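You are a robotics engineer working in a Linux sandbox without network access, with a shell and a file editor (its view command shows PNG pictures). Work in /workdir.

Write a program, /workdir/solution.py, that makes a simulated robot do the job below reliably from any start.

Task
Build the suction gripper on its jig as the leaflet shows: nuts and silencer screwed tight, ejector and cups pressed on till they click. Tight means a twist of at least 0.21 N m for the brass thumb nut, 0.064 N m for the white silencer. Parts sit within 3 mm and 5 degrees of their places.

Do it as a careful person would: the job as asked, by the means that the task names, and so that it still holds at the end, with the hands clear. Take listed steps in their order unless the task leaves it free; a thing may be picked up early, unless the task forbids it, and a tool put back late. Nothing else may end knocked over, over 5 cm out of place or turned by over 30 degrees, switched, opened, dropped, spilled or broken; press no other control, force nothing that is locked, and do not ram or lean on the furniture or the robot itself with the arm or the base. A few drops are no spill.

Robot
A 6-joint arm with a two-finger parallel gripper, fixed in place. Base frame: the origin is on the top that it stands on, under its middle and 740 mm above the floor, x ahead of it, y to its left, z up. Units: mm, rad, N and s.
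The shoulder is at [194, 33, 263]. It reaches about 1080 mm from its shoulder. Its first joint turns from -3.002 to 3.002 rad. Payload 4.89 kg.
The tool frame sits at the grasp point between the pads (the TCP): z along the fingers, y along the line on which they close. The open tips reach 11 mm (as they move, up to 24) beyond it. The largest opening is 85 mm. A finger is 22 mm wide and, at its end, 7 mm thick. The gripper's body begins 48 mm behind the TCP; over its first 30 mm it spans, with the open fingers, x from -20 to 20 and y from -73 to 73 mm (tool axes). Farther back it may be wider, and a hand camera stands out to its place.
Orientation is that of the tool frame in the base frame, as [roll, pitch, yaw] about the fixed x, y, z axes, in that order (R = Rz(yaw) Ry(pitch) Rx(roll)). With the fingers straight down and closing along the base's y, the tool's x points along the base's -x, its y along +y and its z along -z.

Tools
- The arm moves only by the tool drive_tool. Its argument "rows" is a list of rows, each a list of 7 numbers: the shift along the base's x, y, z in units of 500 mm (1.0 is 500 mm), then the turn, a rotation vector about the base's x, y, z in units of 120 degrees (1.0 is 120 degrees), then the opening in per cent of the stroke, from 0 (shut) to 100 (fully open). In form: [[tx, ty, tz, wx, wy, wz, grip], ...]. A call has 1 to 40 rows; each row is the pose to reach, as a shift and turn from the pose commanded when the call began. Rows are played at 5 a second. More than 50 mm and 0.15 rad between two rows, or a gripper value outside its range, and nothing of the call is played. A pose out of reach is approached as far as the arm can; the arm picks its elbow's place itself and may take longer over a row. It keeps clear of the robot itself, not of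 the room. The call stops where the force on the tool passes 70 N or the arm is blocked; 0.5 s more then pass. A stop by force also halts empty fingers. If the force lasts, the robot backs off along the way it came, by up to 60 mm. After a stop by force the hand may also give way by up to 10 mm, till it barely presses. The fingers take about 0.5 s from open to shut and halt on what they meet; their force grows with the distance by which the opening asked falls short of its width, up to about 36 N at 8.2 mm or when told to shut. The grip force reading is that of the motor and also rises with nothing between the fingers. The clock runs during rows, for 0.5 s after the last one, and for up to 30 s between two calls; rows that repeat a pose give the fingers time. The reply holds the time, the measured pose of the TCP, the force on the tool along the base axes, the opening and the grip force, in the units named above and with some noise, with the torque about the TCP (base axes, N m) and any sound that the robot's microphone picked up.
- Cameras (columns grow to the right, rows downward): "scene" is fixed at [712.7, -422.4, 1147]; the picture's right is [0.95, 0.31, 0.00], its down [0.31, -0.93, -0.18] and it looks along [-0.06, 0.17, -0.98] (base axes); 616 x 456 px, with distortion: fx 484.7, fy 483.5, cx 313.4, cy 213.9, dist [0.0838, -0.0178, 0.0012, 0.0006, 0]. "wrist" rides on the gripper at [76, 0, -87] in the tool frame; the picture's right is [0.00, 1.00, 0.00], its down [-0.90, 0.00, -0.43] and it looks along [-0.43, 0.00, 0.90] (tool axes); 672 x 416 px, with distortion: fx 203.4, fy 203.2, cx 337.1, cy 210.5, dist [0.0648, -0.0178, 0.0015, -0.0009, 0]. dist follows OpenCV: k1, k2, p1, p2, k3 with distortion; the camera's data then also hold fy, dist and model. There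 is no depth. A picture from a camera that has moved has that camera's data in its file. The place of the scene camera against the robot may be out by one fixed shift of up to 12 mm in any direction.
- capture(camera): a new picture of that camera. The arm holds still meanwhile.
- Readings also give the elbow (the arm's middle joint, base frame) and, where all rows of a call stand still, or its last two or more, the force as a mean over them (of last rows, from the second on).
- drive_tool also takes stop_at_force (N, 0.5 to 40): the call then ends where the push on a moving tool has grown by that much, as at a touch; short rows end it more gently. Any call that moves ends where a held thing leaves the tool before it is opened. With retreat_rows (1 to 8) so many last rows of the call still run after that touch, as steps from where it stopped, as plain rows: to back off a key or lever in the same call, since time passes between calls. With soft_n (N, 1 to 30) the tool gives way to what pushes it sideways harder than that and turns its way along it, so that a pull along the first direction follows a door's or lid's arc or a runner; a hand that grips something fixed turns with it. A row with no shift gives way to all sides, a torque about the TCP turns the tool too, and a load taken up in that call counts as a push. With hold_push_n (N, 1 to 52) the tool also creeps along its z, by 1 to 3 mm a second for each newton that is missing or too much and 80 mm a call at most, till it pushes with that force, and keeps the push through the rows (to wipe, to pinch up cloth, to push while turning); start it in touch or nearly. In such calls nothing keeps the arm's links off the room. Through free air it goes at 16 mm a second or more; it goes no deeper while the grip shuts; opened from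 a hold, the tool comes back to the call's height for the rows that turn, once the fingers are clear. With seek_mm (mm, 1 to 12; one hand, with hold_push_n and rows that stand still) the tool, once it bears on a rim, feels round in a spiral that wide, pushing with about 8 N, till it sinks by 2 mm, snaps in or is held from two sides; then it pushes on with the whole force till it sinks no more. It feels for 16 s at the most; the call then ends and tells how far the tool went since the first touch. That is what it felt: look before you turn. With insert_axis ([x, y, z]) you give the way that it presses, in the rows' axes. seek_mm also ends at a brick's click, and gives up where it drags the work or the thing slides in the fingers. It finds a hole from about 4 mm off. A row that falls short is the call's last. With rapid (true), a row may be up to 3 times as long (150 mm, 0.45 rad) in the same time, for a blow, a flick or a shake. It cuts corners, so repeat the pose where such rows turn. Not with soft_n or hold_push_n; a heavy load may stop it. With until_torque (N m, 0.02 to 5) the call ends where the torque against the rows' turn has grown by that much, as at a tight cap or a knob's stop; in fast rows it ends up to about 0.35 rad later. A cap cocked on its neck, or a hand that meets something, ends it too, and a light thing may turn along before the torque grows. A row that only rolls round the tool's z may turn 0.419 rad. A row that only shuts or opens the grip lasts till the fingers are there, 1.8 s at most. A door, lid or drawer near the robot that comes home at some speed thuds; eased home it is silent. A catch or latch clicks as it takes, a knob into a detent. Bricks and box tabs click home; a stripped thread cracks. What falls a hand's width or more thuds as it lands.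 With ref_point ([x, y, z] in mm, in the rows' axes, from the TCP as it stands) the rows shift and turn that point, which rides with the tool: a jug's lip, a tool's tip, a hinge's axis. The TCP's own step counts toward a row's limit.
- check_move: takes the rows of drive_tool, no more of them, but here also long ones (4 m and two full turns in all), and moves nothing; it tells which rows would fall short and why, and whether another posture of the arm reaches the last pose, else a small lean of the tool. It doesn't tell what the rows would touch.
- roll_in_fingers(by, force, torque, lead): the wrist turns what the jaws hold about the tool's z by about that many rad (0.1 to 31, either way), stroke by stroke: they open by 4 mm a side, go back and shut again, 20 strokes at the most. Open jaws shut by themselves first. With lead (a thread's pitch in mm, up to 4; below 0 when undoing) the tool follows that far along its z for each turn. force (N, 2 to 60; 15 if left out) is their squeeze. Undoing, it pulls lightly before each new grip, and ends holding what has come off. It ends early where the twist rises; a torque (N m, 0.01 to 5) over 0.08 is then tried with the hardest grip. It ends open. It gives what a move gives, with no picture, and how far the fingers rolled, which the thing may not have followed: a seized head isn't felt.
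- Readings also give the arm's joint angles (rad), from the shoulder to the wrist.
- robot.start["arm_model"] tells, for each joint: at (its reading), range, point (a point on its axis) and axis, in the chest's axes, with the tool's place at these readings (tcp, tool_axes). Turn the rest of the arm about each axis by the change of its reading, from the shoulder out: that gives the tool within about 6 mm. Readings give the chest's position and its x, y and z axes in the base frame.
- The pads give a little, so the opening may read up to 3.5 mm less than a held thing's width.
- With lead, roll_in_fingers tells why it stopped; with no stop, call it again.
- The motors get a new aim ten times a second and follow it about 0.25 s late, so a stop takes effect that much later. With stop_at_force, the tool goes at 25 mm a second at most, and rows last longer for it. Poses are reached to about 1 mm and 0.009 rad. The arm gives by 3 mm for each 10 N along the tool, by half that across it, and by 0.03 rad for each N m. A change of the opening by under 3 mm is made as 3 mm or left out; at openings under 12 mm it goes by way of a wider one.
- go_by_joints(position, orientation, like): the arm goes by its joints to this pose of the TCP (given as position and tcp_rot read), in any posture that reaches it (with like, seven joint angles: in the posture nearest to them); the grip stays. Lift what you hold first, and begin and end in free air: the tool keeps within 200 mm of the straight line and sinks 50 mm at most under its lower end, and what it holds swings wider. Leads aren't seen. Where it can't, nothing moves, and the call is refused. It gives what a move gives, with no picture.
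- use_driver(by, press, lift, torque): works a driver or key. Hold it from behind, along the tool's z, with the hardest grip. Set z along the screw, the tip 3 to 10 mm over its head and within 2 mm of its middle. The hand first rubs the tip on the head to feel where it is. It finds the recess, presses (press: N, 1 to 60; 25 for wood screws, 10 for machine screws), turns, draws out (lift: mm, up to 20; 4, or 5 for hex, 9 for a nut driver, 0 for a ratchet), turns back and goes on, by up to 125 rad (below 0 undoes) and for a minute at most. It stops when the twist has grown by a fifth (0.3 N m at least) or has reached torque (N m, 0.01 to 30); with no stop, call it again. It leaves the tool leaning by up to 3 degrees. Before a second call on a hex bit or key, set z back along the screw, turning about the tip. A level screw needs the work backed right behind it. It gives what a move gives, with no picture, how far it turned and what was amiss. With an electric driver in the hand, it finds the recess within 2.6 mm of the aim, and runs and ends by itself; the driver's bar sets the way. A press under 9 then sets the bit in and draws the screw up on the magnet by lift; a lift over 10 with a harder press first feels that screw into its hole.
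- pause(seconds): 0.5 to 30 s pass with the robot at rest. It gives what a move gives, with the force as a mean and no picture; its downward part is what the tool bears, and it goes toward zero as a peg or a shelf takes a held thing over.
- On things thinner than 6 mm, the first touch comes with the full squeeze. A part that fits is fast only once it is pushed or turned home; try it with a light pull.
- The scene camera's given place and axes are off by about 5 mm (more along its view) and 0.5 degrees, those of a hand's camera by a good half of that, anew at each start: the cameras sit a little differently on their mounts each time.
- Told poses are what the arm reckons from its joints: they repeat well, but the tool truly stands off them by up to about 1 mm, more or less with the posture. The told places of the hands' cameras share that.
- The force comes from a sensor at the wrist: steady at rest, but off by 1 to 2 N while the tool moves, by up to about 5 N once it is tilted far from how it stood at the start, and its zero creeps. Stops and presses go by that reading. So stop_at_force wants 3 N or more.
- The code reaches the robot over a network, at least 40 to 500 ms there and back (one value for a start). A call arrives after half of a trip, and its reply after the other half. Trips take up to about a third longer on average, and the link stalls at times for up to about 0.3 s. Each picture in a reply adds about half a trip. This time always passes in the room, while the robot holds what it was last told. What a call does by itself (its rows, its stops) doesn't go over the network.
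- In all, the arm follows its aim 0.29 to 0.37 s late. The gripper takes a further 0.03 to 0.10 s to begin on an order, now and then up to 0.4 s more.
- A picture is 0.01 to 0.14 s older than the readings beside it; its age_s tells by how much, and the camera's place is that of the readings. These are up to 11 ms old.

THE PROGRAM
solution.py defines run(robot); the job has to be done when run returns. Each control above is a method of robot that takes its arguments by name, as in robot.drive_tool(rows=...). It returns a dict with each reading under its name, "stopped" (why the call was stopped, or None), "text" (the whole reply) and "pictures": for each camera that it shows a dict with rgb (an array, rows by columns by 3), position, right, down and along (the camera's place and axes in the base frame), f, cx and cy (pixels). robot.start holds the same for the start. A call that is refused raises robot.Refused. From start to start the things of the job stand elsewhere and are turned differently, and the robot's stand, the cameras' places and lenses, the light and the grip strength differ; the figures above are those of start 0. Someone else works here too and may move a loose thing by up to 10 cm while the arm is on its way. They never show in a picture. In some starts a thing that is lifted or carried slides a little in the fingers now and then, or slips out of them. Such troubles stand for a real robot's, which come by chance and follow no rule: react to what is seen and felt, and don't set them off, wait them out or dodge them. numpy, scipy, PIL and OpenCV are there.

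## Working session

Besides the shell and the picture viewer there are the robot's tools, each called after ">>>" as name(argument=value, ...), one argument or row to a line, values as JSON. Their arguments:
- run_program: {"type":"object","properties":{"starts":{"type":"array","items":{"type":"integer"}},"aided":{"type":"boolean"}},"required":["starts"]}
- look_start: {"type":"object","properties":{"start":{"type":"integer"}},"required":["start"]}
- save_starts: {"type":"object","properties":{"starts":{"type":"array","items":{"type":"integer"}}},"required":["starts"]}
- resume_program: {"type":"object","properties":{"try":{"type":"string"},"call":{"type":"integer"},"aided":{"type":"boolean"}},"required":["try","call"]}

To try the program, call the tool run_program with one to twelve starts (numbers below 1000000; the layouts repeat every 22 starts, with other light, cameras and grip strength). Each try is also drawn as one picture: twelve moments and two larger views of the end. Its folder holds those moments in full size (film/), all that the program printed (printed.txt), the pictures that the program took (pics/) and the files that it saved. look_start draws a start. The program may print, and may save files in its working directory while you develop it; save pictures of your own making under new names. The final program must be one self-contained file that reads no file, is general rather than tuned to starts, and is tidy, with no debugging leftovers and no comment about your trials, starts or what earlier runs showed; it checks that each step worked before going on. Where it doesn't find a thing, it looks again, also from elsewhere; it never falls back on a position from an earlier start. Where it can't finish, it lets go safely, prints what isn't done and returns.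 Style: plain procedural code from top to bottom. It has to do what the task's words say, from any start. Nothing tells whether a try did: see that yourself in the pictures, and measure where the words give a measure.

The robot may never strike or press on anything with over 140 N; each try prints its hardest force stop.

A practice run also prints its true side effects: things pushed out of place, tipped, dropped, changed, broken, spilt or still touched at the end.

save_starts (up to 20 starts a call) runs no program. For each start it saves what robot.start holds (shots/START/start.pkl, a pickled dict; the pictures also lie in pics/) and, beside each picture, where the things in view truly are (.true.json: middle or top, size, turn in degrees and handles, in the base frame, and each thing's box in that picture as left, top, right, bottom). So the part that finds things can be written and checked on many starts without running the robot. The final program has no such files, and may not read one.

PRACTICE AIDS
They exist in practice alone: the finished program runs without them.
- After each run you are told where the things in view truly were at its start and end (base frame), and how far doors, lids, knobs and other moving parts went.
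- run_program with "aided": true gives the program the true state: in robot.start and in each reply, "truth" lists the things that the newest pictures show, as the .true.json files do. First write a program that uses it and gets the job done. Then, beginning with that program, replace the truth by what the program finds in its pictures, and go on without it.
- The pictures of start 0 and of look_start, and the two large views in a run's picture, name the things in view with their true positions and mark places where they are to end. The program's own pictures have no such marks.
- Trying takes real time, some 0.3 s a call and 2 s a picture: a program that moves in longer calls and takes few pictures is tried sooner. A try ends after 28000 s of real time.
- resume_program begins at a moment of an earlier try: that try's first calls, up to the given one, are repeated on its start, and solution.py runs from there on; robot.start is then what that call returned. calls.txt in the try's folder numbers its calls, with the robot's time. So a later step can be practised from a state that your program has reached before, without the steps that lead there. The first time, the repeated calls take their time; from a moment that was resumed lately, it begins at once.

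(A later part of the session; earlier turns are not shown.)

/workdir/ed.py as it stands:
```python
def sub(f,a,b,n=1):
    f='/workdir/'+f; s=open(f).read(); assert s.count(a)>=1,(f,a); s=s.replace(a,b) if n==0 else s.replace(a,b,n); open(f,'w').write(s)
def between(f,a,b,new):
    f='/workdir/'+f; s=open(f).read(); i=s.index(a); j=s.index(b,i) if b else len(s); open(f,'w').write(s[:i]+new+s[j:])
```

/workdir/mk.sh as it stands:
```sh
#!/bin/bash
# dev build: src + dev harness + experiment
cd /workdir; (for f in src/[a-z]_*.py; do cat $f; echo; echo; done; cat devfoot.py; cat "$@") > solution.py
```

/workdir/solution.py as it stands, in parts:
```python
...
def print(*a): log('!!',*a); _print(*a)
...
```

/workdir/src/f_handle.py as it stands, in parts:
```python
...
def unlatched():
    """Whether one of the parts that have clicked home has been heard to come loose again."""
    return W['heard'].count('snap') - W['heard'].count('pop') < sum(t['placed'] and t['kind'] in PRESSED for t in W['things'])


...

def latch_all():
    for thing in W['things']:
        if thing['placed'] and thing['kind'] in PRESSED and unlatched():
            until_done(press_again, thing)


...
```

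```bash
cd /workdir; cat src/e_grip.py; sed -n 1,344p src/f_handle.py | head -c 17400; sed -n 612,630p src/f_handle.py
```

```text
# ---------------------------------------------------------------- choosing grips

GRIPS = {  # width between the pads, height of the gripped point on the part's axis, its depth behind the finger tips
    'spine': (44, 8, 4.5), 'rail': (30, 7, 0.5), 'ejector': (30, 13, 6), 'nut': (29.5, 10.5, 6),
    'silencer': (22, 21, 8), 'sleeve': (21, 11, 6), 'cup': (40, 24, 10)}
HOVER = 50.0


def pinches(kind, pose):
    """Ways to close on a part, as (cost, point, direction, width). Only those that cost nothing suit its final place."""
    width, height, _ = GRIPS[kind]
    point, axis, half = apply(pose, (0, 0, height)), pose[:3, 2], SHAPES[kind]['half']
    if kind not in ROUND:
        ways = [(abs(x) * half[0] / 8, point + x * half[0] * pose[:3, 0], direction, size) for x in (0, -0.25, 0.25, -0.5, 0.5)
                for direction, size in ((pose[:3, 1], width), (axis, 2 * height))] + [(3, point, pose[:3, 0], 2 * half[0])]
    elif abs(axis[2]) > 0.93:
        ways = [(0, point, unit(np.cross(axis, heading(yaw))), width) for yaw in np.arange(36) * np.pi / 36]
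    else:
        across, ways = unit(np.cross(axis, UP)), []
        for skew, shift in product(np.arange(-4, 5) * 0.17, (0, -5, 5)):
            side, end = turn(skew * UP) @ across, turn(skew * UP) @ axis
            ways += [(25 * abs(skew) + abs(shift), point + shift * axis, side, width),
                     (25 * abs(skew) + abs(shift) + 5, apply(pose, SHAPES[kind]['middle']) + shift * across, end, 2 * half[2])]
    return [way for way in ways if way[3] < 70 and abs(way[2][2]) < 0.4]


def squared(kind, in_hand):
    """The part's pose in the hand once the pads have squared and centred it."""
    y = in_hand[1, :3]
    face = unit(y * (1, 1, 0)) if kind in ROUND and abs(y[2]) < 0.7 else np.sign(y) * (abs(y) == abs(y).max())
    middle = apply(in_hand, SHAPES[kind]['middle'] if kind in ROUND else GRIPS[kind][1] * UP)
    return shifted(turned(in_hand, swing(in_hand[:3, :3] @ face, (0, 1, 0)), middle), (0, -middle[1], 0))


def hand_gap(tool, opening, others, way=20 * UP):
    """The room that the hand has at this pose and on its last two steps toward it, up to 6 mm."""
    hand, least = hand_shape(opening), 6.0
    others = [(form, pose) for form, pose in others if np.linalg.norm(pose[:3, 3] - tool[:3, 3]) < 250 + 2 * form['half'].max()]
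    for at in (shifted(tool, steps * way) for steps in range(3)):
        least = gap(apply(at, hand['points']), others, enough=least)
        for form, pose in others:
            if least < 0:
                return least
            least = gap(apply(pose, form['points'][::4]), [(hand, at)], enough=least)
    return least


def tightness(tool, width, opening, thing, later=False):
    """0 where the arm and the hand have ample room to take or leave the thing at this pose, endless where they have none.

    Later means with the finished gripper on the jig.
    """
    others = room(thing) + later * [(GRIPPER, W['jig'])]
    reach = min(arm_gap(tool, others), arm_gap(shifted(tool, HOVER * UP), others))
    if reach < 4 or apply(tool, hand_shape(width)['points'])[:, 2].min() < 1:
        return np.inf
    space = hand_gap(tool, opening, room())
    if space > 0.5:
        space = min(space, hand_gap(tool, width, others))
    return 6 - space + max(0, 20 - reach) / 5 + 8 * max(0, 2 - space) if space > 0.5 else np.inf


def wrist_cost(tool):
    """Small for poses that are near the present one and well inside the range of the wrist and the elbow."""
    q, here = joints_for(tool), joints_for(W['aim'])
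    if not in_range(q):
        return np.inf
    strain = max(0, abs(q[5]) - 2.2) + 4 * max(0, q[2] - 2.4) + 4 * max(0, abs(q[4] - np.pi / 2) - 0.6)
    return strain + (0 if here is None else 0.1 * abs(q[5] - here[5]))


def best_rest(kind, pose, tool, width):
    """How the part is best set down from this grip, as (cost, axes): upright, turned part of the way, or as it lies."""
    tilt, options = tilt_of(pose), [(np.inf, None)]
    part_way = (tilt - np.pi / 2, tilt - 1.8) if tilt > 2 else (0.75,) if kind in LONG else ()
    about = tool[:3, 1] if kind in ROUND else pose[:3, 0]
    for spin in [swing(pose[:3, 2], UP), np.zeros(3)] + [side * angle * about for angle in part_way for side in BOTH]:
        rest = frame(axes=turn(spin) @ pose[:3, :3])
        hand = shifted(rest, -lowest(kind, rest) * UP) @ inverse(pose) @ tool
        if apply(hand, hand_shape(width)['points'])[:, 2].min() > 1.2:
            lean = angle_between(hand[:3, 2], -UP)
            options.append((20 * tilt_of(rest) + 5 * lean ** 2 + 100 * max(0, lean - 1.1), rest[:3, :3]))
    return min(options, key=lambda option: option[0])


def best_grip(thing, final, later=False):
    """The best (tool pose, width, opening) for taking the part, or None.

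    A final grip is upright and centred, as fitting the part needs it; any other serves to set it down elsewhere.
    """
    kind, pose, options = thing['kind'], thing['pose'], []
    floor, slack = lowest(kind, pose), 5 * (kind in LONG)
    for cost, point, direction, width in pinches(kind, pose):
        if final and (cost or tilt_of(pose) > 0.12):
            continue
        for side, lean, share in product(BOTH, *(([0], [1]) if final else (np.arange(-6, 7) * 0.2, (1, 0.5, 0.2)))):
            y = side * direction
            z = turn(lean * y) @ unit(y[2] * y - UP)
            axes = np.stack([np.cross(y, z), y, z], 1)
            depth = share * (slack + min(GRIPS[kind][2], (point[2] - floor - 2 - 11 * abs(axes[2, 0])) / -z[2]))
            tool = frame(point - z * (tip_reach(width) + slack - depth), axes)
            total = cost + wrist_cost(tool) + 5 * lean ** 2 + 2 / share
            if depth > 0 and total < np.inf:
                total += 0 if final else best_rest(kind, pose, tool, width)[0]
                total += 5 * sum(np.linalg.norm((miss - tool)[:3] * (1, 1, 1, 0.02)) < 0.5 for miss in W['misses'])
                options += [(total + extra, (tool, width, width + spare)) for extra, spare in ((0, 12), (1, 6), (1, 18))]
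    return cheapest(options, lambda grip: tightness(*grip, thing, later), lambda grip: later or within_reach(grip[0], grip[2]))


def put_cost(pose, thing, in_hand, width):
    """How awkward it is to bring the part, held like this, to the pose; endless where it can't be done."""
    tool = pose @ inverse(in_hand)
    cost = wrist_cost(tool)
    return cost + tightness(tool, width, width + 10, thing) if cost < np.inf else cost


def onward_cost(kind, rest):
    """How awkward it will be to take the part on from this pose, to fit it or to stand it up."""
    if tilt_of(rest) < 0.12:
        return 0 if best_grip({'kind': kind, 'pose': rest}, final=True, later=True) else np.inf
    yaw = yaw_of(rest) if kind in LONG else np.arctan2(*rest[1::-1, 2]) if tilt_of(rest) < 2.8 else yaw_of(rest) + np.pi / 2
    lean, width = (kind not in LONG) * min(tilt_of(rest) / 2, 0.8), 68 if kind == 'ejector' else GRIPS[kind][0]
    tools = [frame(apply(rest, SHAPES[kind]['middle']) + 20 * UP, tool_axes(yaw + k * np.pi, (2 * k - 1) * lean)) for k in (0, 1)]
    return 2 * min(25, *(tightness(tool, width, width + 12, None, later=True) for tool in tools))


def free_rest(thing, tool, in_hand, width):
    """A pose for the part on a free spot of the bench, as nearly upright as this grip allows, or None."""
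    kind, pose, others = thing['kind'], tool @ in_hand, room(thing)
    _, axes = best_rest(kind, pose, tool, width)
    axes = pose[:3, :3] if axes is None else axes
    spaces = [gap(spot[None] + 5 * UP, others, enough=90.0) for spot in W['spots']]
    rests = [resting(kind, (1e4, 0), turn(yaw * UP) @ axes) for yaw in np.arange(12) * np.pi / 6]
    options = [(np.linalg.norm(spot - pose[:3, 3]) / 100 - space / 8, shifted(rest, spot - (1e4, 0, 0)))
               for spot, space in zip(W['spots'], spaces) if space > 25 for rest in rests]

    def hindrance(rest):
        apart = gap(apply(rest, SHAPES[kind]['points'][::5]), others)
        cost = put_cost(rest, thing, in_hand, width) + 30 * (apart < 18) if apart > 8 else np.inf
        return cost + onward_cost(kind, rest) if cost < np.inf else cost

    for _ in range(4):
        rest = cheapest(options, hindrance, lambda rest: within_reach(rest @ inverse(in_hand), width + 10))
        if rest is None or route(shifted(tool, HOVER * UP), shifted(rest @ inverse(in_hand), HOVER * UP), width):
            return rest
        options = [(cost, other) for cost, other in options if np.linalg.norm(other[:3, 3] - rest[:3, 3]) > 60]
    return None


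def best_seat(kind, goal, thing, in_hand, width):
    """Of the ways that the part may sit at the goal, the one that the hand brings it to best."""
    seats = [(0, goal @ flat(0, 0, 0, yaw)) for yaw in np.arange(0, 6.2, np.pi / 12 if kind in ROUND else np.pi)]
    seat = cheapest(seats, lambda pose: put_cost(pose, thing, in_hand, width))
    if seat is None:
        raise NoRoom(f"the hand does not get to the {kind}'s place")
    return seat


# ---------------------------------------------------------------- choosing drags

def slide_gains(thing, ahead):
    """The free space that the part wins above it with each 10 mm that it can slide this way, on the bench and clear of all else."""
    kind, pose, others, spaces = thing['kind'], shifted(thing['pose'], 2 * UP), room(thing), []
    snug = min(clearance(kind, pose, others), 0) - 1
    for by in range(0, 121, 10):
        place = (middle_of(thing) + by * ahead) * (1, 1, 0)
        if by and clearance(kind, shifted(pose, by * ahead), others) < snug:
            break
        off_bench = max(0, np.linalg.norm(np.array(W['spots']) - place, axis=1).min() - 22)
        spaces.append(sum(gap(place[None] + z * UP, others, enough=z - 10.0) for z in (30, 50, 80)) - 2 * off_bench)
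    return np.array(spaces) - spaces[0]


def slides(thing):
    """Shifts that would take the part toward open space, as (cost, shift). One that can roll is best drawn along its axis."""
    axis, options = thing['pose'][:3, 2], []
    for ahead in (heading(yaw_of(W['jig']) + yaw) for yaw in np.arange(16) * np.pi / 8):
        rolling = (thing['kind'] in ROUND) * abs(np.cross(axis, ahead)[2])
        options += [(step / 2 - gain / 4 + 25 * rolling ** 2, 10 * step * ahead) for step, gain in enumerate(slide_gains(thing, ahead)) if gain > 6]
    return options


def clear_to_press(tool, others):
    """Whether the shut fingers have room to come in along their axis just over this pose and to bear down from there."""
    return hand_gap(shifted(tool, 6 * UP), 0, others, -20 * tool[:3, 2]) > 1.2 and hand_gap(tool, 0, others, -1.5 * UP) > 0.5


def best_drag(thing):
    """The poses of the shut fingers on the part's top before and after drawing it toward open space, or None."""
    form, others, shifts, options = SHAPES[thing['kind']], room(thing), slides(thing), []
    body = apply(thing['pose'], body_points(thing['kind']) if thing['kind'] in LONG else form['points'])
    top = body[body[:, 2] > body[:, 2].max() - 1].mean(0)
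    for yaw, lean, spin, back in product(np.arange(24) * np.pi / 12, np.arange(6) * 0.25, (0, -np.pi / 2, np.pi / 2), (0, 4, 8)):
        axes = tool_axes(yaw, lean) @ turn(spin * UP)
        tips = hand_shape(0)['points'] @ axes.T
        start = frame(top - back * heading(yaw) - tips[tips[:, 2] < tips[:, 2].min() + 1].mean(0), axes)
        cost = wrist_cost(start) + 3 * lean ** 2 + back + 5 * sum(np.linalg.norm((miss - start)[:3] * (1, 1, 1, 0.02)) < 0.5 for miss in W['misses'])
        if (lean or not spin) and cost < np.inf and clear_to_press(start, others):
            if hand_gap(shifted(start, 4 * UP), 0, [(form, thing['pose'])], -20 * axes[:, 2]) > 2:
                options += [(cost + extra, (start, shifted(start, shift))) for extra, shift in shifts]

    def hindrance(ends):
        clear = clear_to_press(ends[1], others) and all(hand_gap(tool, 0, others, 3 * UP) > 1.2 for tool in straight(*ends, 10.0))
        outside = [tool @ frame(-HOVER * UP) for tool in ends]
        clear = clear and all(hand_gap(tool, 0, room()) > 3 for tool in outside) and min(arm_gap(tool, others) for tool in [*ends, *outside]) > 4
        return 0 if clear else np.inf

    return cheapest(options, hindrance, lambda ends: all(within_reach(tool, 0) for tool in ends))
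# ---------------------------------------------------------------- looking around

def look_around(place, distance, count, side=UP):
    views = []
    for _ in range(count):
        views.append(look_at(place, distance, views, side))
    return views


def spot_jig(views):
    W['tone'] = np.log(np.median([view['image'] for view in views], (0, 1, 2)) + 10)
    W['jig'], score = find_jig(views)
    return score > 0.5


def find_bench():
    """Finds the jig, the leaflet and the board, and with the jig the true seat of the hand camera. Gives the views of the jig."""
    views = [make_view(W['robot'].capture(camera='scene')['pictures']['scene'])]
    travel(raised(W['aim'], 400), 85)
    if not spot_jig(views):
        views = look_around(AHEAD, 560, 3)
        if not spot_jig(views):
            raise Trouble('the jig is not to be seen')
    note_bench_tone(views)
    sighting = find_leaflet(views)
    high = look_at(W['jig'][:3, 3], 540)
    note_bench_tone([high])
    W['jig'], _ = search([high], jig_marks(13), W['jig'], (40, 40, 0.2), (10, 10, 0.07))
    W['board'], _ = find_board([high])
    W['leaflet'], _ = max(sighting, find_leaflet([high]), key=lambda found: found[1])
    if (inverse(W['jig']) @ W['board'])[0, 3] < 0:
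        W['jig'] = W['jig'] @ flat(0, 0, 0, np.pi)
    fronts = leaflet_views()
    fit_leaflet(fronts)
    views = look_around(apply(W['jig'], (0, 0, 35)), 230, 3)
    if not calibrate([high] + views):
        raise Trouble('the views of the jig do not agree')
    note_bench_tone(views)
    fit_leaflet(fronts)
    return views


def leaflet_views():
    face = W['leaflet'] @ LEAFLET_LEAN
    return look_around(apply(face, (0, 0, 160)), 400, 2, -face[:3, 1])


def fit_leaflet(views):
    """Measures where the leaflet stands, at its last known place or near it. Says whether the views show it."""
    near, score = search(views, leaflet_marks(), W['leaflet'], (135, 135, 0.4), (15, 15, 0.1))
    face, share = max((fit(LEAFLET, start @ LEAFLET_LEAN, views, LYING, spreads=spreads) for start in (W['leaflet'], near)
                       for spreads in (COARSE, (8, 6) + COARSE)), key=lambda found: found[1])
    W['leaflet'] = face @ inverse(LEAFLET_LEAN) if share > 0.35 else near if score > 0.5 else W['leaflet']
    return share > 0.35


def survey(distance, views=(), astray=None):
    """Looks over the whole bench for the board and the loose parts."""
    views, step = list(views), 0.8 * distance
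    for row, y in enumerate(np.arange(-140, 141, 0.7 * distance)):
        for x in np.arange(-290, 560, step)[::1 - 2 * (row % 2)]:
            try:
                views.append(look_at(apply(W['jig'], (x, y, 0)), distance))
            except NoRoom:
                continue
    board, _ = find_board(views)
    W['board'], _ = max((fit(BOARD, board @ flat(0, 0, 0, yaw), views, LYING) for yaw in (0, np.pi)), key=lambda found: found[1])
    scan(views, W['jig'] @ flat(50, 0), (620, 330), astray)
    known = W['spots'] + [middle_of(t) for t in loose() if t['score'] > 0.4]
    footprints = fixtures() + [(LEAFLET_FOOT, W['leaflet']), (STAND, np.eye(4))]
    known += [point for form, pose in footprints for point in apply(pose, form['points'][form['points'][:, 2] < 1])]
    hull = cv2.convexHull(np.float32(known)[:, :2].copy())
    grid = apply(W['jig'], [(x, y, 0) for x in range(-450, 600, 30) for y in range(-300, 301, 30)])
    W['spots'] = [spot for spot in grid if cv2.pointPolygonTest(hull, spot[:2], True) > -1]


def doubt(thing):
    """Grows with each try that has failed at the part's place."""
    return 0.08 * sum(np.linalg.norm(miss[:3, 3] - middle_of(thing)) < 45 for miss in W['misses'])


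def inspect(thing):
    """Looks closely at a part. Gives it as it truly lies, or None, after a wider look, if it is not there."""
    place, astray = middle_of(thing), thing['kind'] if thing['high'] else None
    views = look_around(place, 190, 1)
    for least in (0.4, 0.3, 0.18 + min(0.15, doubt(thing))):
        views.append(look_at(place, 190, views))
        forget(thing)
        found = [t for t in scan(views, flat(*place[:2]), (70, 70), astray)
                 if t['kind'] == thing['kind'] and np.linalg.norm(middle_of(t) - place) < 60]
        if not found:
            break
        thing = min(found, key=lambda t: np.linalg.norm(middle_of(t) - place) / t['score'] ** 2)
        if thing['score'] > least:
            return thing
    forget(thing)
    scan(look_around(place, 300, 2), flat(*place[:2]), (170, 170), astray)
    return None


def locate(kind):
    """A loose part of this kind, freshly seen from near by."""
    for distance in (None, 330, 240):
        if distance:
            survey(distance, astray=kind)
        for _ in range(3):
            thing = loose(kind) and inspect(max(loose(kind), key=lambda t: t['score'] - doubt(t)))
            if thing:
                return thing
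    raise Missing(f'no loose {kind} is to be found')


def colour_at(kind, pose, view, others):
    view['sight'] = clear_sight(view, others, apply(pose, body_points(kind))[:, 2].mean())
    return colour_match(kind, pose, [view])[0]


# ---------------------------------------------------------------- picking up and setting down

def well_held(kind, width):
    """Whether the fingers stand as far apart as the part is wide. A cup gives, so they may stand closer on it."""
    return holding() and (0.45 * width if kind == 'cup' else width - 7) < W['opening'] < width + 3


def grasp(thing, tool, width, opening):
    kind, others = thing['kind'], scenery(thing)
    W['misses'].append(tool)
    travel(shifted(tool, HOVER * UP), opening)
    view = look()
    freedom = STANDING if kind in ROUND and abs(thing['pose'][2, 2]) > 0.93 else LYING
    pose, share = fit(SHAPES[kind], thing['pose'], [view], freedom, others)
    if share < 0.25 or colour_at(kind, pose, view, others) < 0.1 or np.linalg.norm(pose[:3, 3] - thing['pose'][:3, 3]) > 6:
        raise Trouble(f'the {kind} is not where it was')
    tool, thing['pose'] = pose @ inverse(thing['pose']) @ tool, pose
    settle(shifted(tool, 20 * UP))
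    lift(-20, 5, stop_at_force=6)
    if W['tool'][2, 3] > tool[2, 3] + 3:
        raise Trouble(f'the fingers met something above the {kind}')
    set_grip(0)
    if not well_held(kind, width):
        raise Trouble(f'the fingers did not close on the {kind}')
    W.update(held=thing, handled=thing, in_hand=squared(kind, inverse(W['tool']) @ pose), width=width)


def pick(thing, tool, width, opening):
    """Takes the part and lifts it: straight up, or slantwise from under the edge of the robot's stand."""
    grasp(thing, tool, width, opening)
    sheltered = clearance(thing['kind'], thing['pose'], [(STAND, np.eye(4))]) < 6
    move(shifted(W['aim'], HOVER * UP + 20 * sheltered * unit((middle_of(thing) - SHOULDER) * (1, 1, 0))), 20)
    W['misses'].pop()


def measure_in_hand(view):
    """Sees how the part sits in the fingers: much as it was gripped, slid down between them, or slid and swivelled a long way."""
    kind, tool, gripped, fits = W['held']['kind'], W['tool'], W['tool'] @ W['in_hand'], []
    across, view['sight'] = tool[:3, 1], clear_sight(view, [], lowest(kind, gripped) - 20)
    down = unit(across[2] * across - UP)
    axes = np.stack([np.cross(across, down), across, down], 1)
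    cases = [(0, 0, 0, (1, 0.05, 0.002), FINE)] + [(0.07, slide, 0, (0.05, 8, 0.002), COARSE) for slide in (0, 5, 10, 15)]
    for angle in [0] if kind in ROUND else 0.18 * np.arange(-2, 3):
        cases.append((0.2 if angle or kind in ROUND else 0.13, 0, angle, (8, 8, 0.3), (6, 5) + COARSE))
    for penalty, slide, angle, (x, z, swivel), spreads in cases:
        start = shifted(turned(gripped, angle * across, apply(tool, (0, 0, tip_reach(W['width']) - 5))), slide * down)
        pose, share = fit(SHAPES[kind], start, [view], (x, 0.1, z, 0.002, swivel, 0.002), spreads=spreads, axes=axes)
        change = inverse(gripped) @ pose
        slight = swivel > 0.1 and np.linalg.norm(change[:3, 3]) < 5 and tilt_of(change) < 0.1
        colour = 0 if kind in LONG else max(0, colour_match(kind, pose, [view])[0])
        fits.append((share + 0.5 * colour - penalty - 0.12 * slight, pose))
    W['in_hand'] = inverse(tool) @ max(fits, key=lambda found: found[0])[1]


def ease_off():
    """Lifts until the tool presses no harder than it did in free air."""
    for _ in range(5):
        push = W['reply']['force'][2] - W['free'][2]
        if push < 2.5:
            break
        lift(0.28 * push)


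def let_go():
    thing, W['held'] = W['held'], None
    thing['pose'] = W['tool'] @ W['in_hand']
    set_grip(W['width'] + 10)


def set_aside():
    """Sets the held part down on a free spot of the bench or, for want of one, back where it was."""
    thing, kind = W['held'], W['held']['kind']
    spot = free_rest(thing, shifted(W['aim'], -HOVER * UP), W['in_hand'], W['width'])
    rest = thing['pose'] if spot is None else spot
    travel(shifted(rest @ inverse(W['in_hand']), HOVER * UP))
    measure_in_hand(look())
    tool = rest @ inverse(W['in_hand'])
    settle(shifted(tool, HOVER * UP))
    lift(8 - HOVER, 5, stop_at_force=5) or lift(-14, 1.5, stop_at_force=3.5)
    if spot is not None and W['tool'][2, 3] > tool[2, 3] + 6 and 'baulked' not in thing:
        W['spots'], thing['baulked'] = [place for place in W['spots'] if np.linalg.norm(place[:2] - rest[:2, 3]) > 70], True
        raise Trouble(f'something lies where the {kind} was to go')
    ease_off()
    let_go()
    W['handled'], thing['high'] = None, thing['high'] and spot is None
    back = W['aim'] @ frame(-40 * abs(W['aim'][2, 1]) * UP)  # a finger that lies under the part is drawn out first
    drive(straight(W['aim'], back, 10.0) + straight(back, shifted(back, HOVER * UP), 20.0))


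def grip_to_move(thing):
    """A grip by which the part can be set down on a free spot, or None."""
    grip = best_grip(thing, final=False)
    if grip and free_rest(thing, grip[0], squared(thing['kind'], inverse(grip[0]) @ thing['pose']), grip[1]) is None:
        W['misses'].append(grip[0])
        return None
    return grip


def drag(thing):
    """Draws a part that the fingers can't get around toward open space, with their tips pressed on its top."""
    ends = best_drag(thing)
    if ends is None:
        raise NoRoom(f"there is no room to move the {thing['kind']}")
    W['misses'].append(ends[0])
    over, shift = shifted(ends[0], 6 * UP), (ends[1] - ends[0])[:3, 3]
    set_grip(0)
    travel(over @ frame(-HOVER * UP))
    if not move(over, 5, stop_at_force=5) and lift(-12, 1.5, stop_at_force=4):
        lift(-2)
        move(shifted(W['aim'], shift), 3, stop_at_force=12)
        thing['pose'] = shifted(thing['pose'], (W['tool'] - over)[:3, 3] * (1, 1, 0))
    over = shifted(W['aim'], max(0, over[2, 3] - W['aim'][2, 3]) * UP)
    outside = over @ frame(-HOVER * UP)
    drive([over] * 2 + straight(over, outside, 10.0) + straight(outside, shifted(outside, HOVER * UP), 20.0))


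def hindering_neighbour(thing):
    """The nearest loose part that can be moved, where it is only such parts that keep the hand from this one."""
    apart = [(clearance(thing['kind'], thing['pose'], [(SHAPES[t['kind']], t['pose'])]), t) for t in loose() if t is not thing]
    near, things = [t for space, t in sorted(apart, key=lambda pair: pair[0]) if space < 60 and t['score'] > 0.3], W['things']
    W['things'] = [t for t in things if not any(t is other for other in near)]
    try:
        freed = near and grip_to_move(thing)
    finally:
        W['things'] = things
    return next((t for t in near if freed and grip_to_move(t)), None)


def move_aside(thing):
    """Sets the part down in the open. Where the hand has no room for that, it moves a neighbour or drags the part instead."""
    grip = grip_to_move(thing)
    if grip is None:
        W['misses'].append(thing['pose'])
        neighbour = hindering_neighbour(thing)
        if neighbour is None:
            return drag(thing)
        thing = inspect(neighbour)
        grip = thing and grip_to_move(thing)
    if not grip:
        raise NoRoom('there is no room to move a neighbouring part')
    pick(thing, *grip)
    set_aside()


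# ---------------------------------------------------------------- the leaflet

def leaflet_hold(path):
    """The tool's pose on the leaflet's top edge, in the leaflet's frame, that the arm can follow the path with, or None."""
    others = scenery() + [(STAND, np.eye(4))]

    def hindrance(hold):
        gaps = [arm_gap(pose @ hold @ frame(-back * UP), others + [(LEAFLET_ROOM, pose @ LEAFLET_LEAN)]) for pose in path for back in (0, 70)]
        return 0 if min(gaps) > 10 else np.inf

    holds = [LEAFLET_LEAN @ frame((x, 2, 296), turn(np.pi * heading(yaw))) for x in (0, -30, 30) for yaw in (0, np.pi / 2)]
    return cheapest([(abs(hold[0, 3]) / 10 + wrist_cost(path[0] @ hold), hold) for hold in holds], hindrance)


def carry_leaflet(goal):
    """Takes the leaflet by its top edge and stands it at the goal."""
    if not fit_leaflet(leaflet_views()):
        raise Trouble('the leaflet is not where it was')
    start = W['leaflet']
    path = [shifted(pose, 8 * UP) for pose in [start] + straight(start, goal, 20.0)]
    hold = leaflet_hold(path)
    if hold is None:
        raise Trouble('the leaflet is out of reach')
    travel(start @ hold @ frame(-70 * UP), 50)
    try:
        if move(start @ hold, 10, stop_at_force=5):
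            raise Trouble('the fingers met the leaflet too early')
        W['free'] = np.array(W['reply']['force'])
        set_grip(0)
        if not drive([pose @ hold for pose in path]):
            move(shifted(goal @ hold, -3 * UP), 1.5, stop_at_force=4)
            ease_off()
        W['leaflet'] = flat(*(W['tool'] @ inverse(hold))[:2, 3], 0, yaw_of(W['tool'] @ inverse(hold)))
    finally:
        set_grip(50)
        move(W['aim'] @ frame(-70 * UP), 20)
    if not fit_leaflet(leaflet_views()):
        raise Trouble('the leaflet did not come along')
    return np.linalg.norm(W['leaflet'][:2, 3] - goal[:2, 3]) < 15


def leaflet_in_way():
    """Whether the arm would meet the leaflet over a corner of the jig or over one of the parts."""
    corners = [(apply(W['jig'], (95 * s, 80 * t, 70)), 4) for s, t in product(BOTH, BOTH)]
    for place, needed in corners + [(middle_of(t), -15) for t in loose() if t['score'] > 0.3]:
        inward = np.arctan2(*(SHOULDER - place)[1::-1])
        tools = [frame(place + 20 * UP, tool_axes(inward, lean)) for lean in sorted(np.arange(-4, 5) * 0.2, key=abs)]
        tools = [tool for tool in tools if in_range(joints_for(tool))]
        if tools and arm_gap(tools[0], [(LEAFLET_ROOM, W['leaflet'] @ LEAFLET_LEAN)]) < needed:
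            return True
    return False


def make_room():
    """Moves the leaflet along the bench, away from the arm, as far as the bench is bare. Says whether it had anywhere to go."""
    home, along = W['leaflet'], W['jig'][:3, 0]
    view = look_at(apply(home, (380, 90, 0)), 380)
    sight, by = clear_sight(view, room()), 0
    while by < 320:
        strip = apply(home, [(210, y, 0) for y in range(0, 200, 8)]) + (by + 30) * along
        pixels = project(view, strip)[None]
        taken = sample(sight, pixels) * in_picture(view, pixels) * (1 - sample(layers(view)['bench'], pixels))
        if taken.sum() > 4 or gap(strip + 5 * UP, scenery()) < 10 or leaflet_hold([home, shifted(home, (by + 30) * along)]) is None:
            break
        by += 10
    if by >= 40:
        W['leaflet_home'] = home
        until_done(carry_leaflet, shifted(home, by * along))
    return by >= 40


# ---------------------------------------------------------------- fitting the parts

FITS = {  # the height above its place at which a part meets the rim, and how far it then sinks freely
    'spine': (10, 10), 'rail': (23, 23), 'nut': (9.2, 1.6), 'ejector': (10, 9),
    'silencer': (8, 3), 'sleeve': (31.5, 31.5), 'cup': (9, 8)}
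PRESSED = ('ejector', 'cup')
THREADS = {'nut': (1.25, 7.5, 0.4), 'silencer': (0.9, 2.7, 0.15)}  # pitch, length, and a torque well above what counts as tight


def feel_in(kind, seat):
    """Taps the held part around its place, the likeliest spot first, until it sinks in. The seat is the tool's.



def run(robot):
    W.clear()
    W.update(robot=robot, eye=np.eye(4), things=[], spots=[], misses=[], cleared=[], held=None, handled=None, begun=None,
             grip=85.0, width=0.0, heard='')
    note_reply(robot.start)
    W.update(aim=W['tool'], mount=inverse(W['tool']) @ make_view(robot.start['pictures']['wrist'])['told'])
    for stage in (build, tidy_up):
        try:
            stage()
        except (Trouble, ValueError, robot.Refused) as trouble:
            print(f'Giving up: {trouble}.')
    missing = {kind: count - sum(t['placed'] for t in W['things'] if t['kind'] == kind) for kind, count in COUNTS.items()}
    missing = ', '.join(f'{count} x {kind}' for kind, count in missing.items() if count)
    print(f'Not fitted: {missing}.' if missing else 'The gripper is built.')
```

```bash
cd /workdir; python3 - <<'E'
from ed import sub
f='src/f_handle.py'
sub(f,"""def latch_all():
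""",'''def latch_all():
    """Presses on the parts that had clicked home, one after the other, until any that came loose has clicked again."""
''')
sub(f,"""    missing = ', '.join(f'{count} x {kind}' for kind, count in missing.items() if count)
    print(f'Not fitted: {missing}.' if missing else 'The gripper is built.')""","""    undone = [f'{count} x {kind} not fitted' for kind, count in missing.items() if count]
    if unlatched():
        undone.append('a pressed part has come loose')
    print(f"Not done: {', '.join(undone)}." if undone else 'The gripper is built.')""")
E
cat > final.sh <<'E'
#!/bin/bash
cd /workdir; python3 - <<'P'
import glob
open('solution.py','w').write('\n\n\n'.join(open(f).read().strip('\n') for f in sorted(glob.glob('src/[a-z]_*.py')))+'\n')
P
E
chmod +x final.sh; cp -r src src_old10; ./mk.sh /dev/null; (timeout 400 python3 mock.py 3 2>&1 | tail -5); ./final.sh; python3 -m pyflakes solution.py 2>&1 | head; python3 -c "import solution"; tail -18 solution.py; grep -c "" solution.py; grep -n -i -E "pickle|open\(|truth|import os|debug" solution.py
```

```text
  File "/workdir/mock.py", line 91, in m_layers
    cv2.fillConvexPoly(im,cv2.convexHull(np.int32(P[P[:,0]>-90])),0); return {'bench':im}
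    ~~~~~~~~~~~~~~~~~~^^^^^^^^^^^^^^^^^^^^^^^^^^^^^^^^^^^^^^^^^^^^^^
cv2.error: OpenCV(4.12.0) /io/opencv/modules/imgproc/src/drawing.cpp:2404: error: (-215:Assertion failed) points.checkVector(2, CV_32S) >= 0 in function 'fillConvexPoly'

python3.13: No module named pyflakes


def run(robot):
    W.clear()
    W.update(robot=robot, eye=np.eye(4), things=[], spots=[], misses=[], cleared=[], held=None, handled=None, begun=None,
             grip=85.0, width=0.0, heard='')
    note_reply(robot.start)
    W.update(aim=W['tool'], mount=inverse(W['tool']) @ make_view(robot.start['pictures']['wrist'])['told'])
    for stage in (build, tidy_up):
        try:
            stage()
        except (Trouble, ValueError, robot.Refused) as trouble:
            print(f'Giving up: {trouble}.')
    missing = {kind: count - sum(t['placed'] for t in W['things'] if t['kind'] == kind) for kind, count in COUNTS.items()}
    undone = [f'{count} x {kind} not fitted' for kind, count in missing.items() if count]
    if unlatched():
        undone.append('a pressed part has come loose')
    print(f"Not done: {', '.join(undone)}." if undone else 'The gripper is built.')
1916
```

```bash
cd /workdir; ./mk.sh /dev/null; (timeout 400 python3 mock.py 3 2>&1 | grep -E "^  File" | tail -6); ./final.sh; python3 -c "import solution"; grep -c Spy solution.py; md5sum solution.py
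```

```text
  File "/workdir/src/f_handle.py", line 541, in lay_out
  File "/workdir/src/f_handle.py", line 259, in move_aside
  File "/workdir/src/f_handle.py", line 193, in set_aside
  File "/workdir/src/f_handle.py", line 167, in measure_in_hand
  File "/workdir/src/d_parts.py", line 59, in colour_match
  File "/workdir/mock.py", line 91, in m_layers
0
674bc7e0725faa9fa68119bcd908b529  solution.py
```

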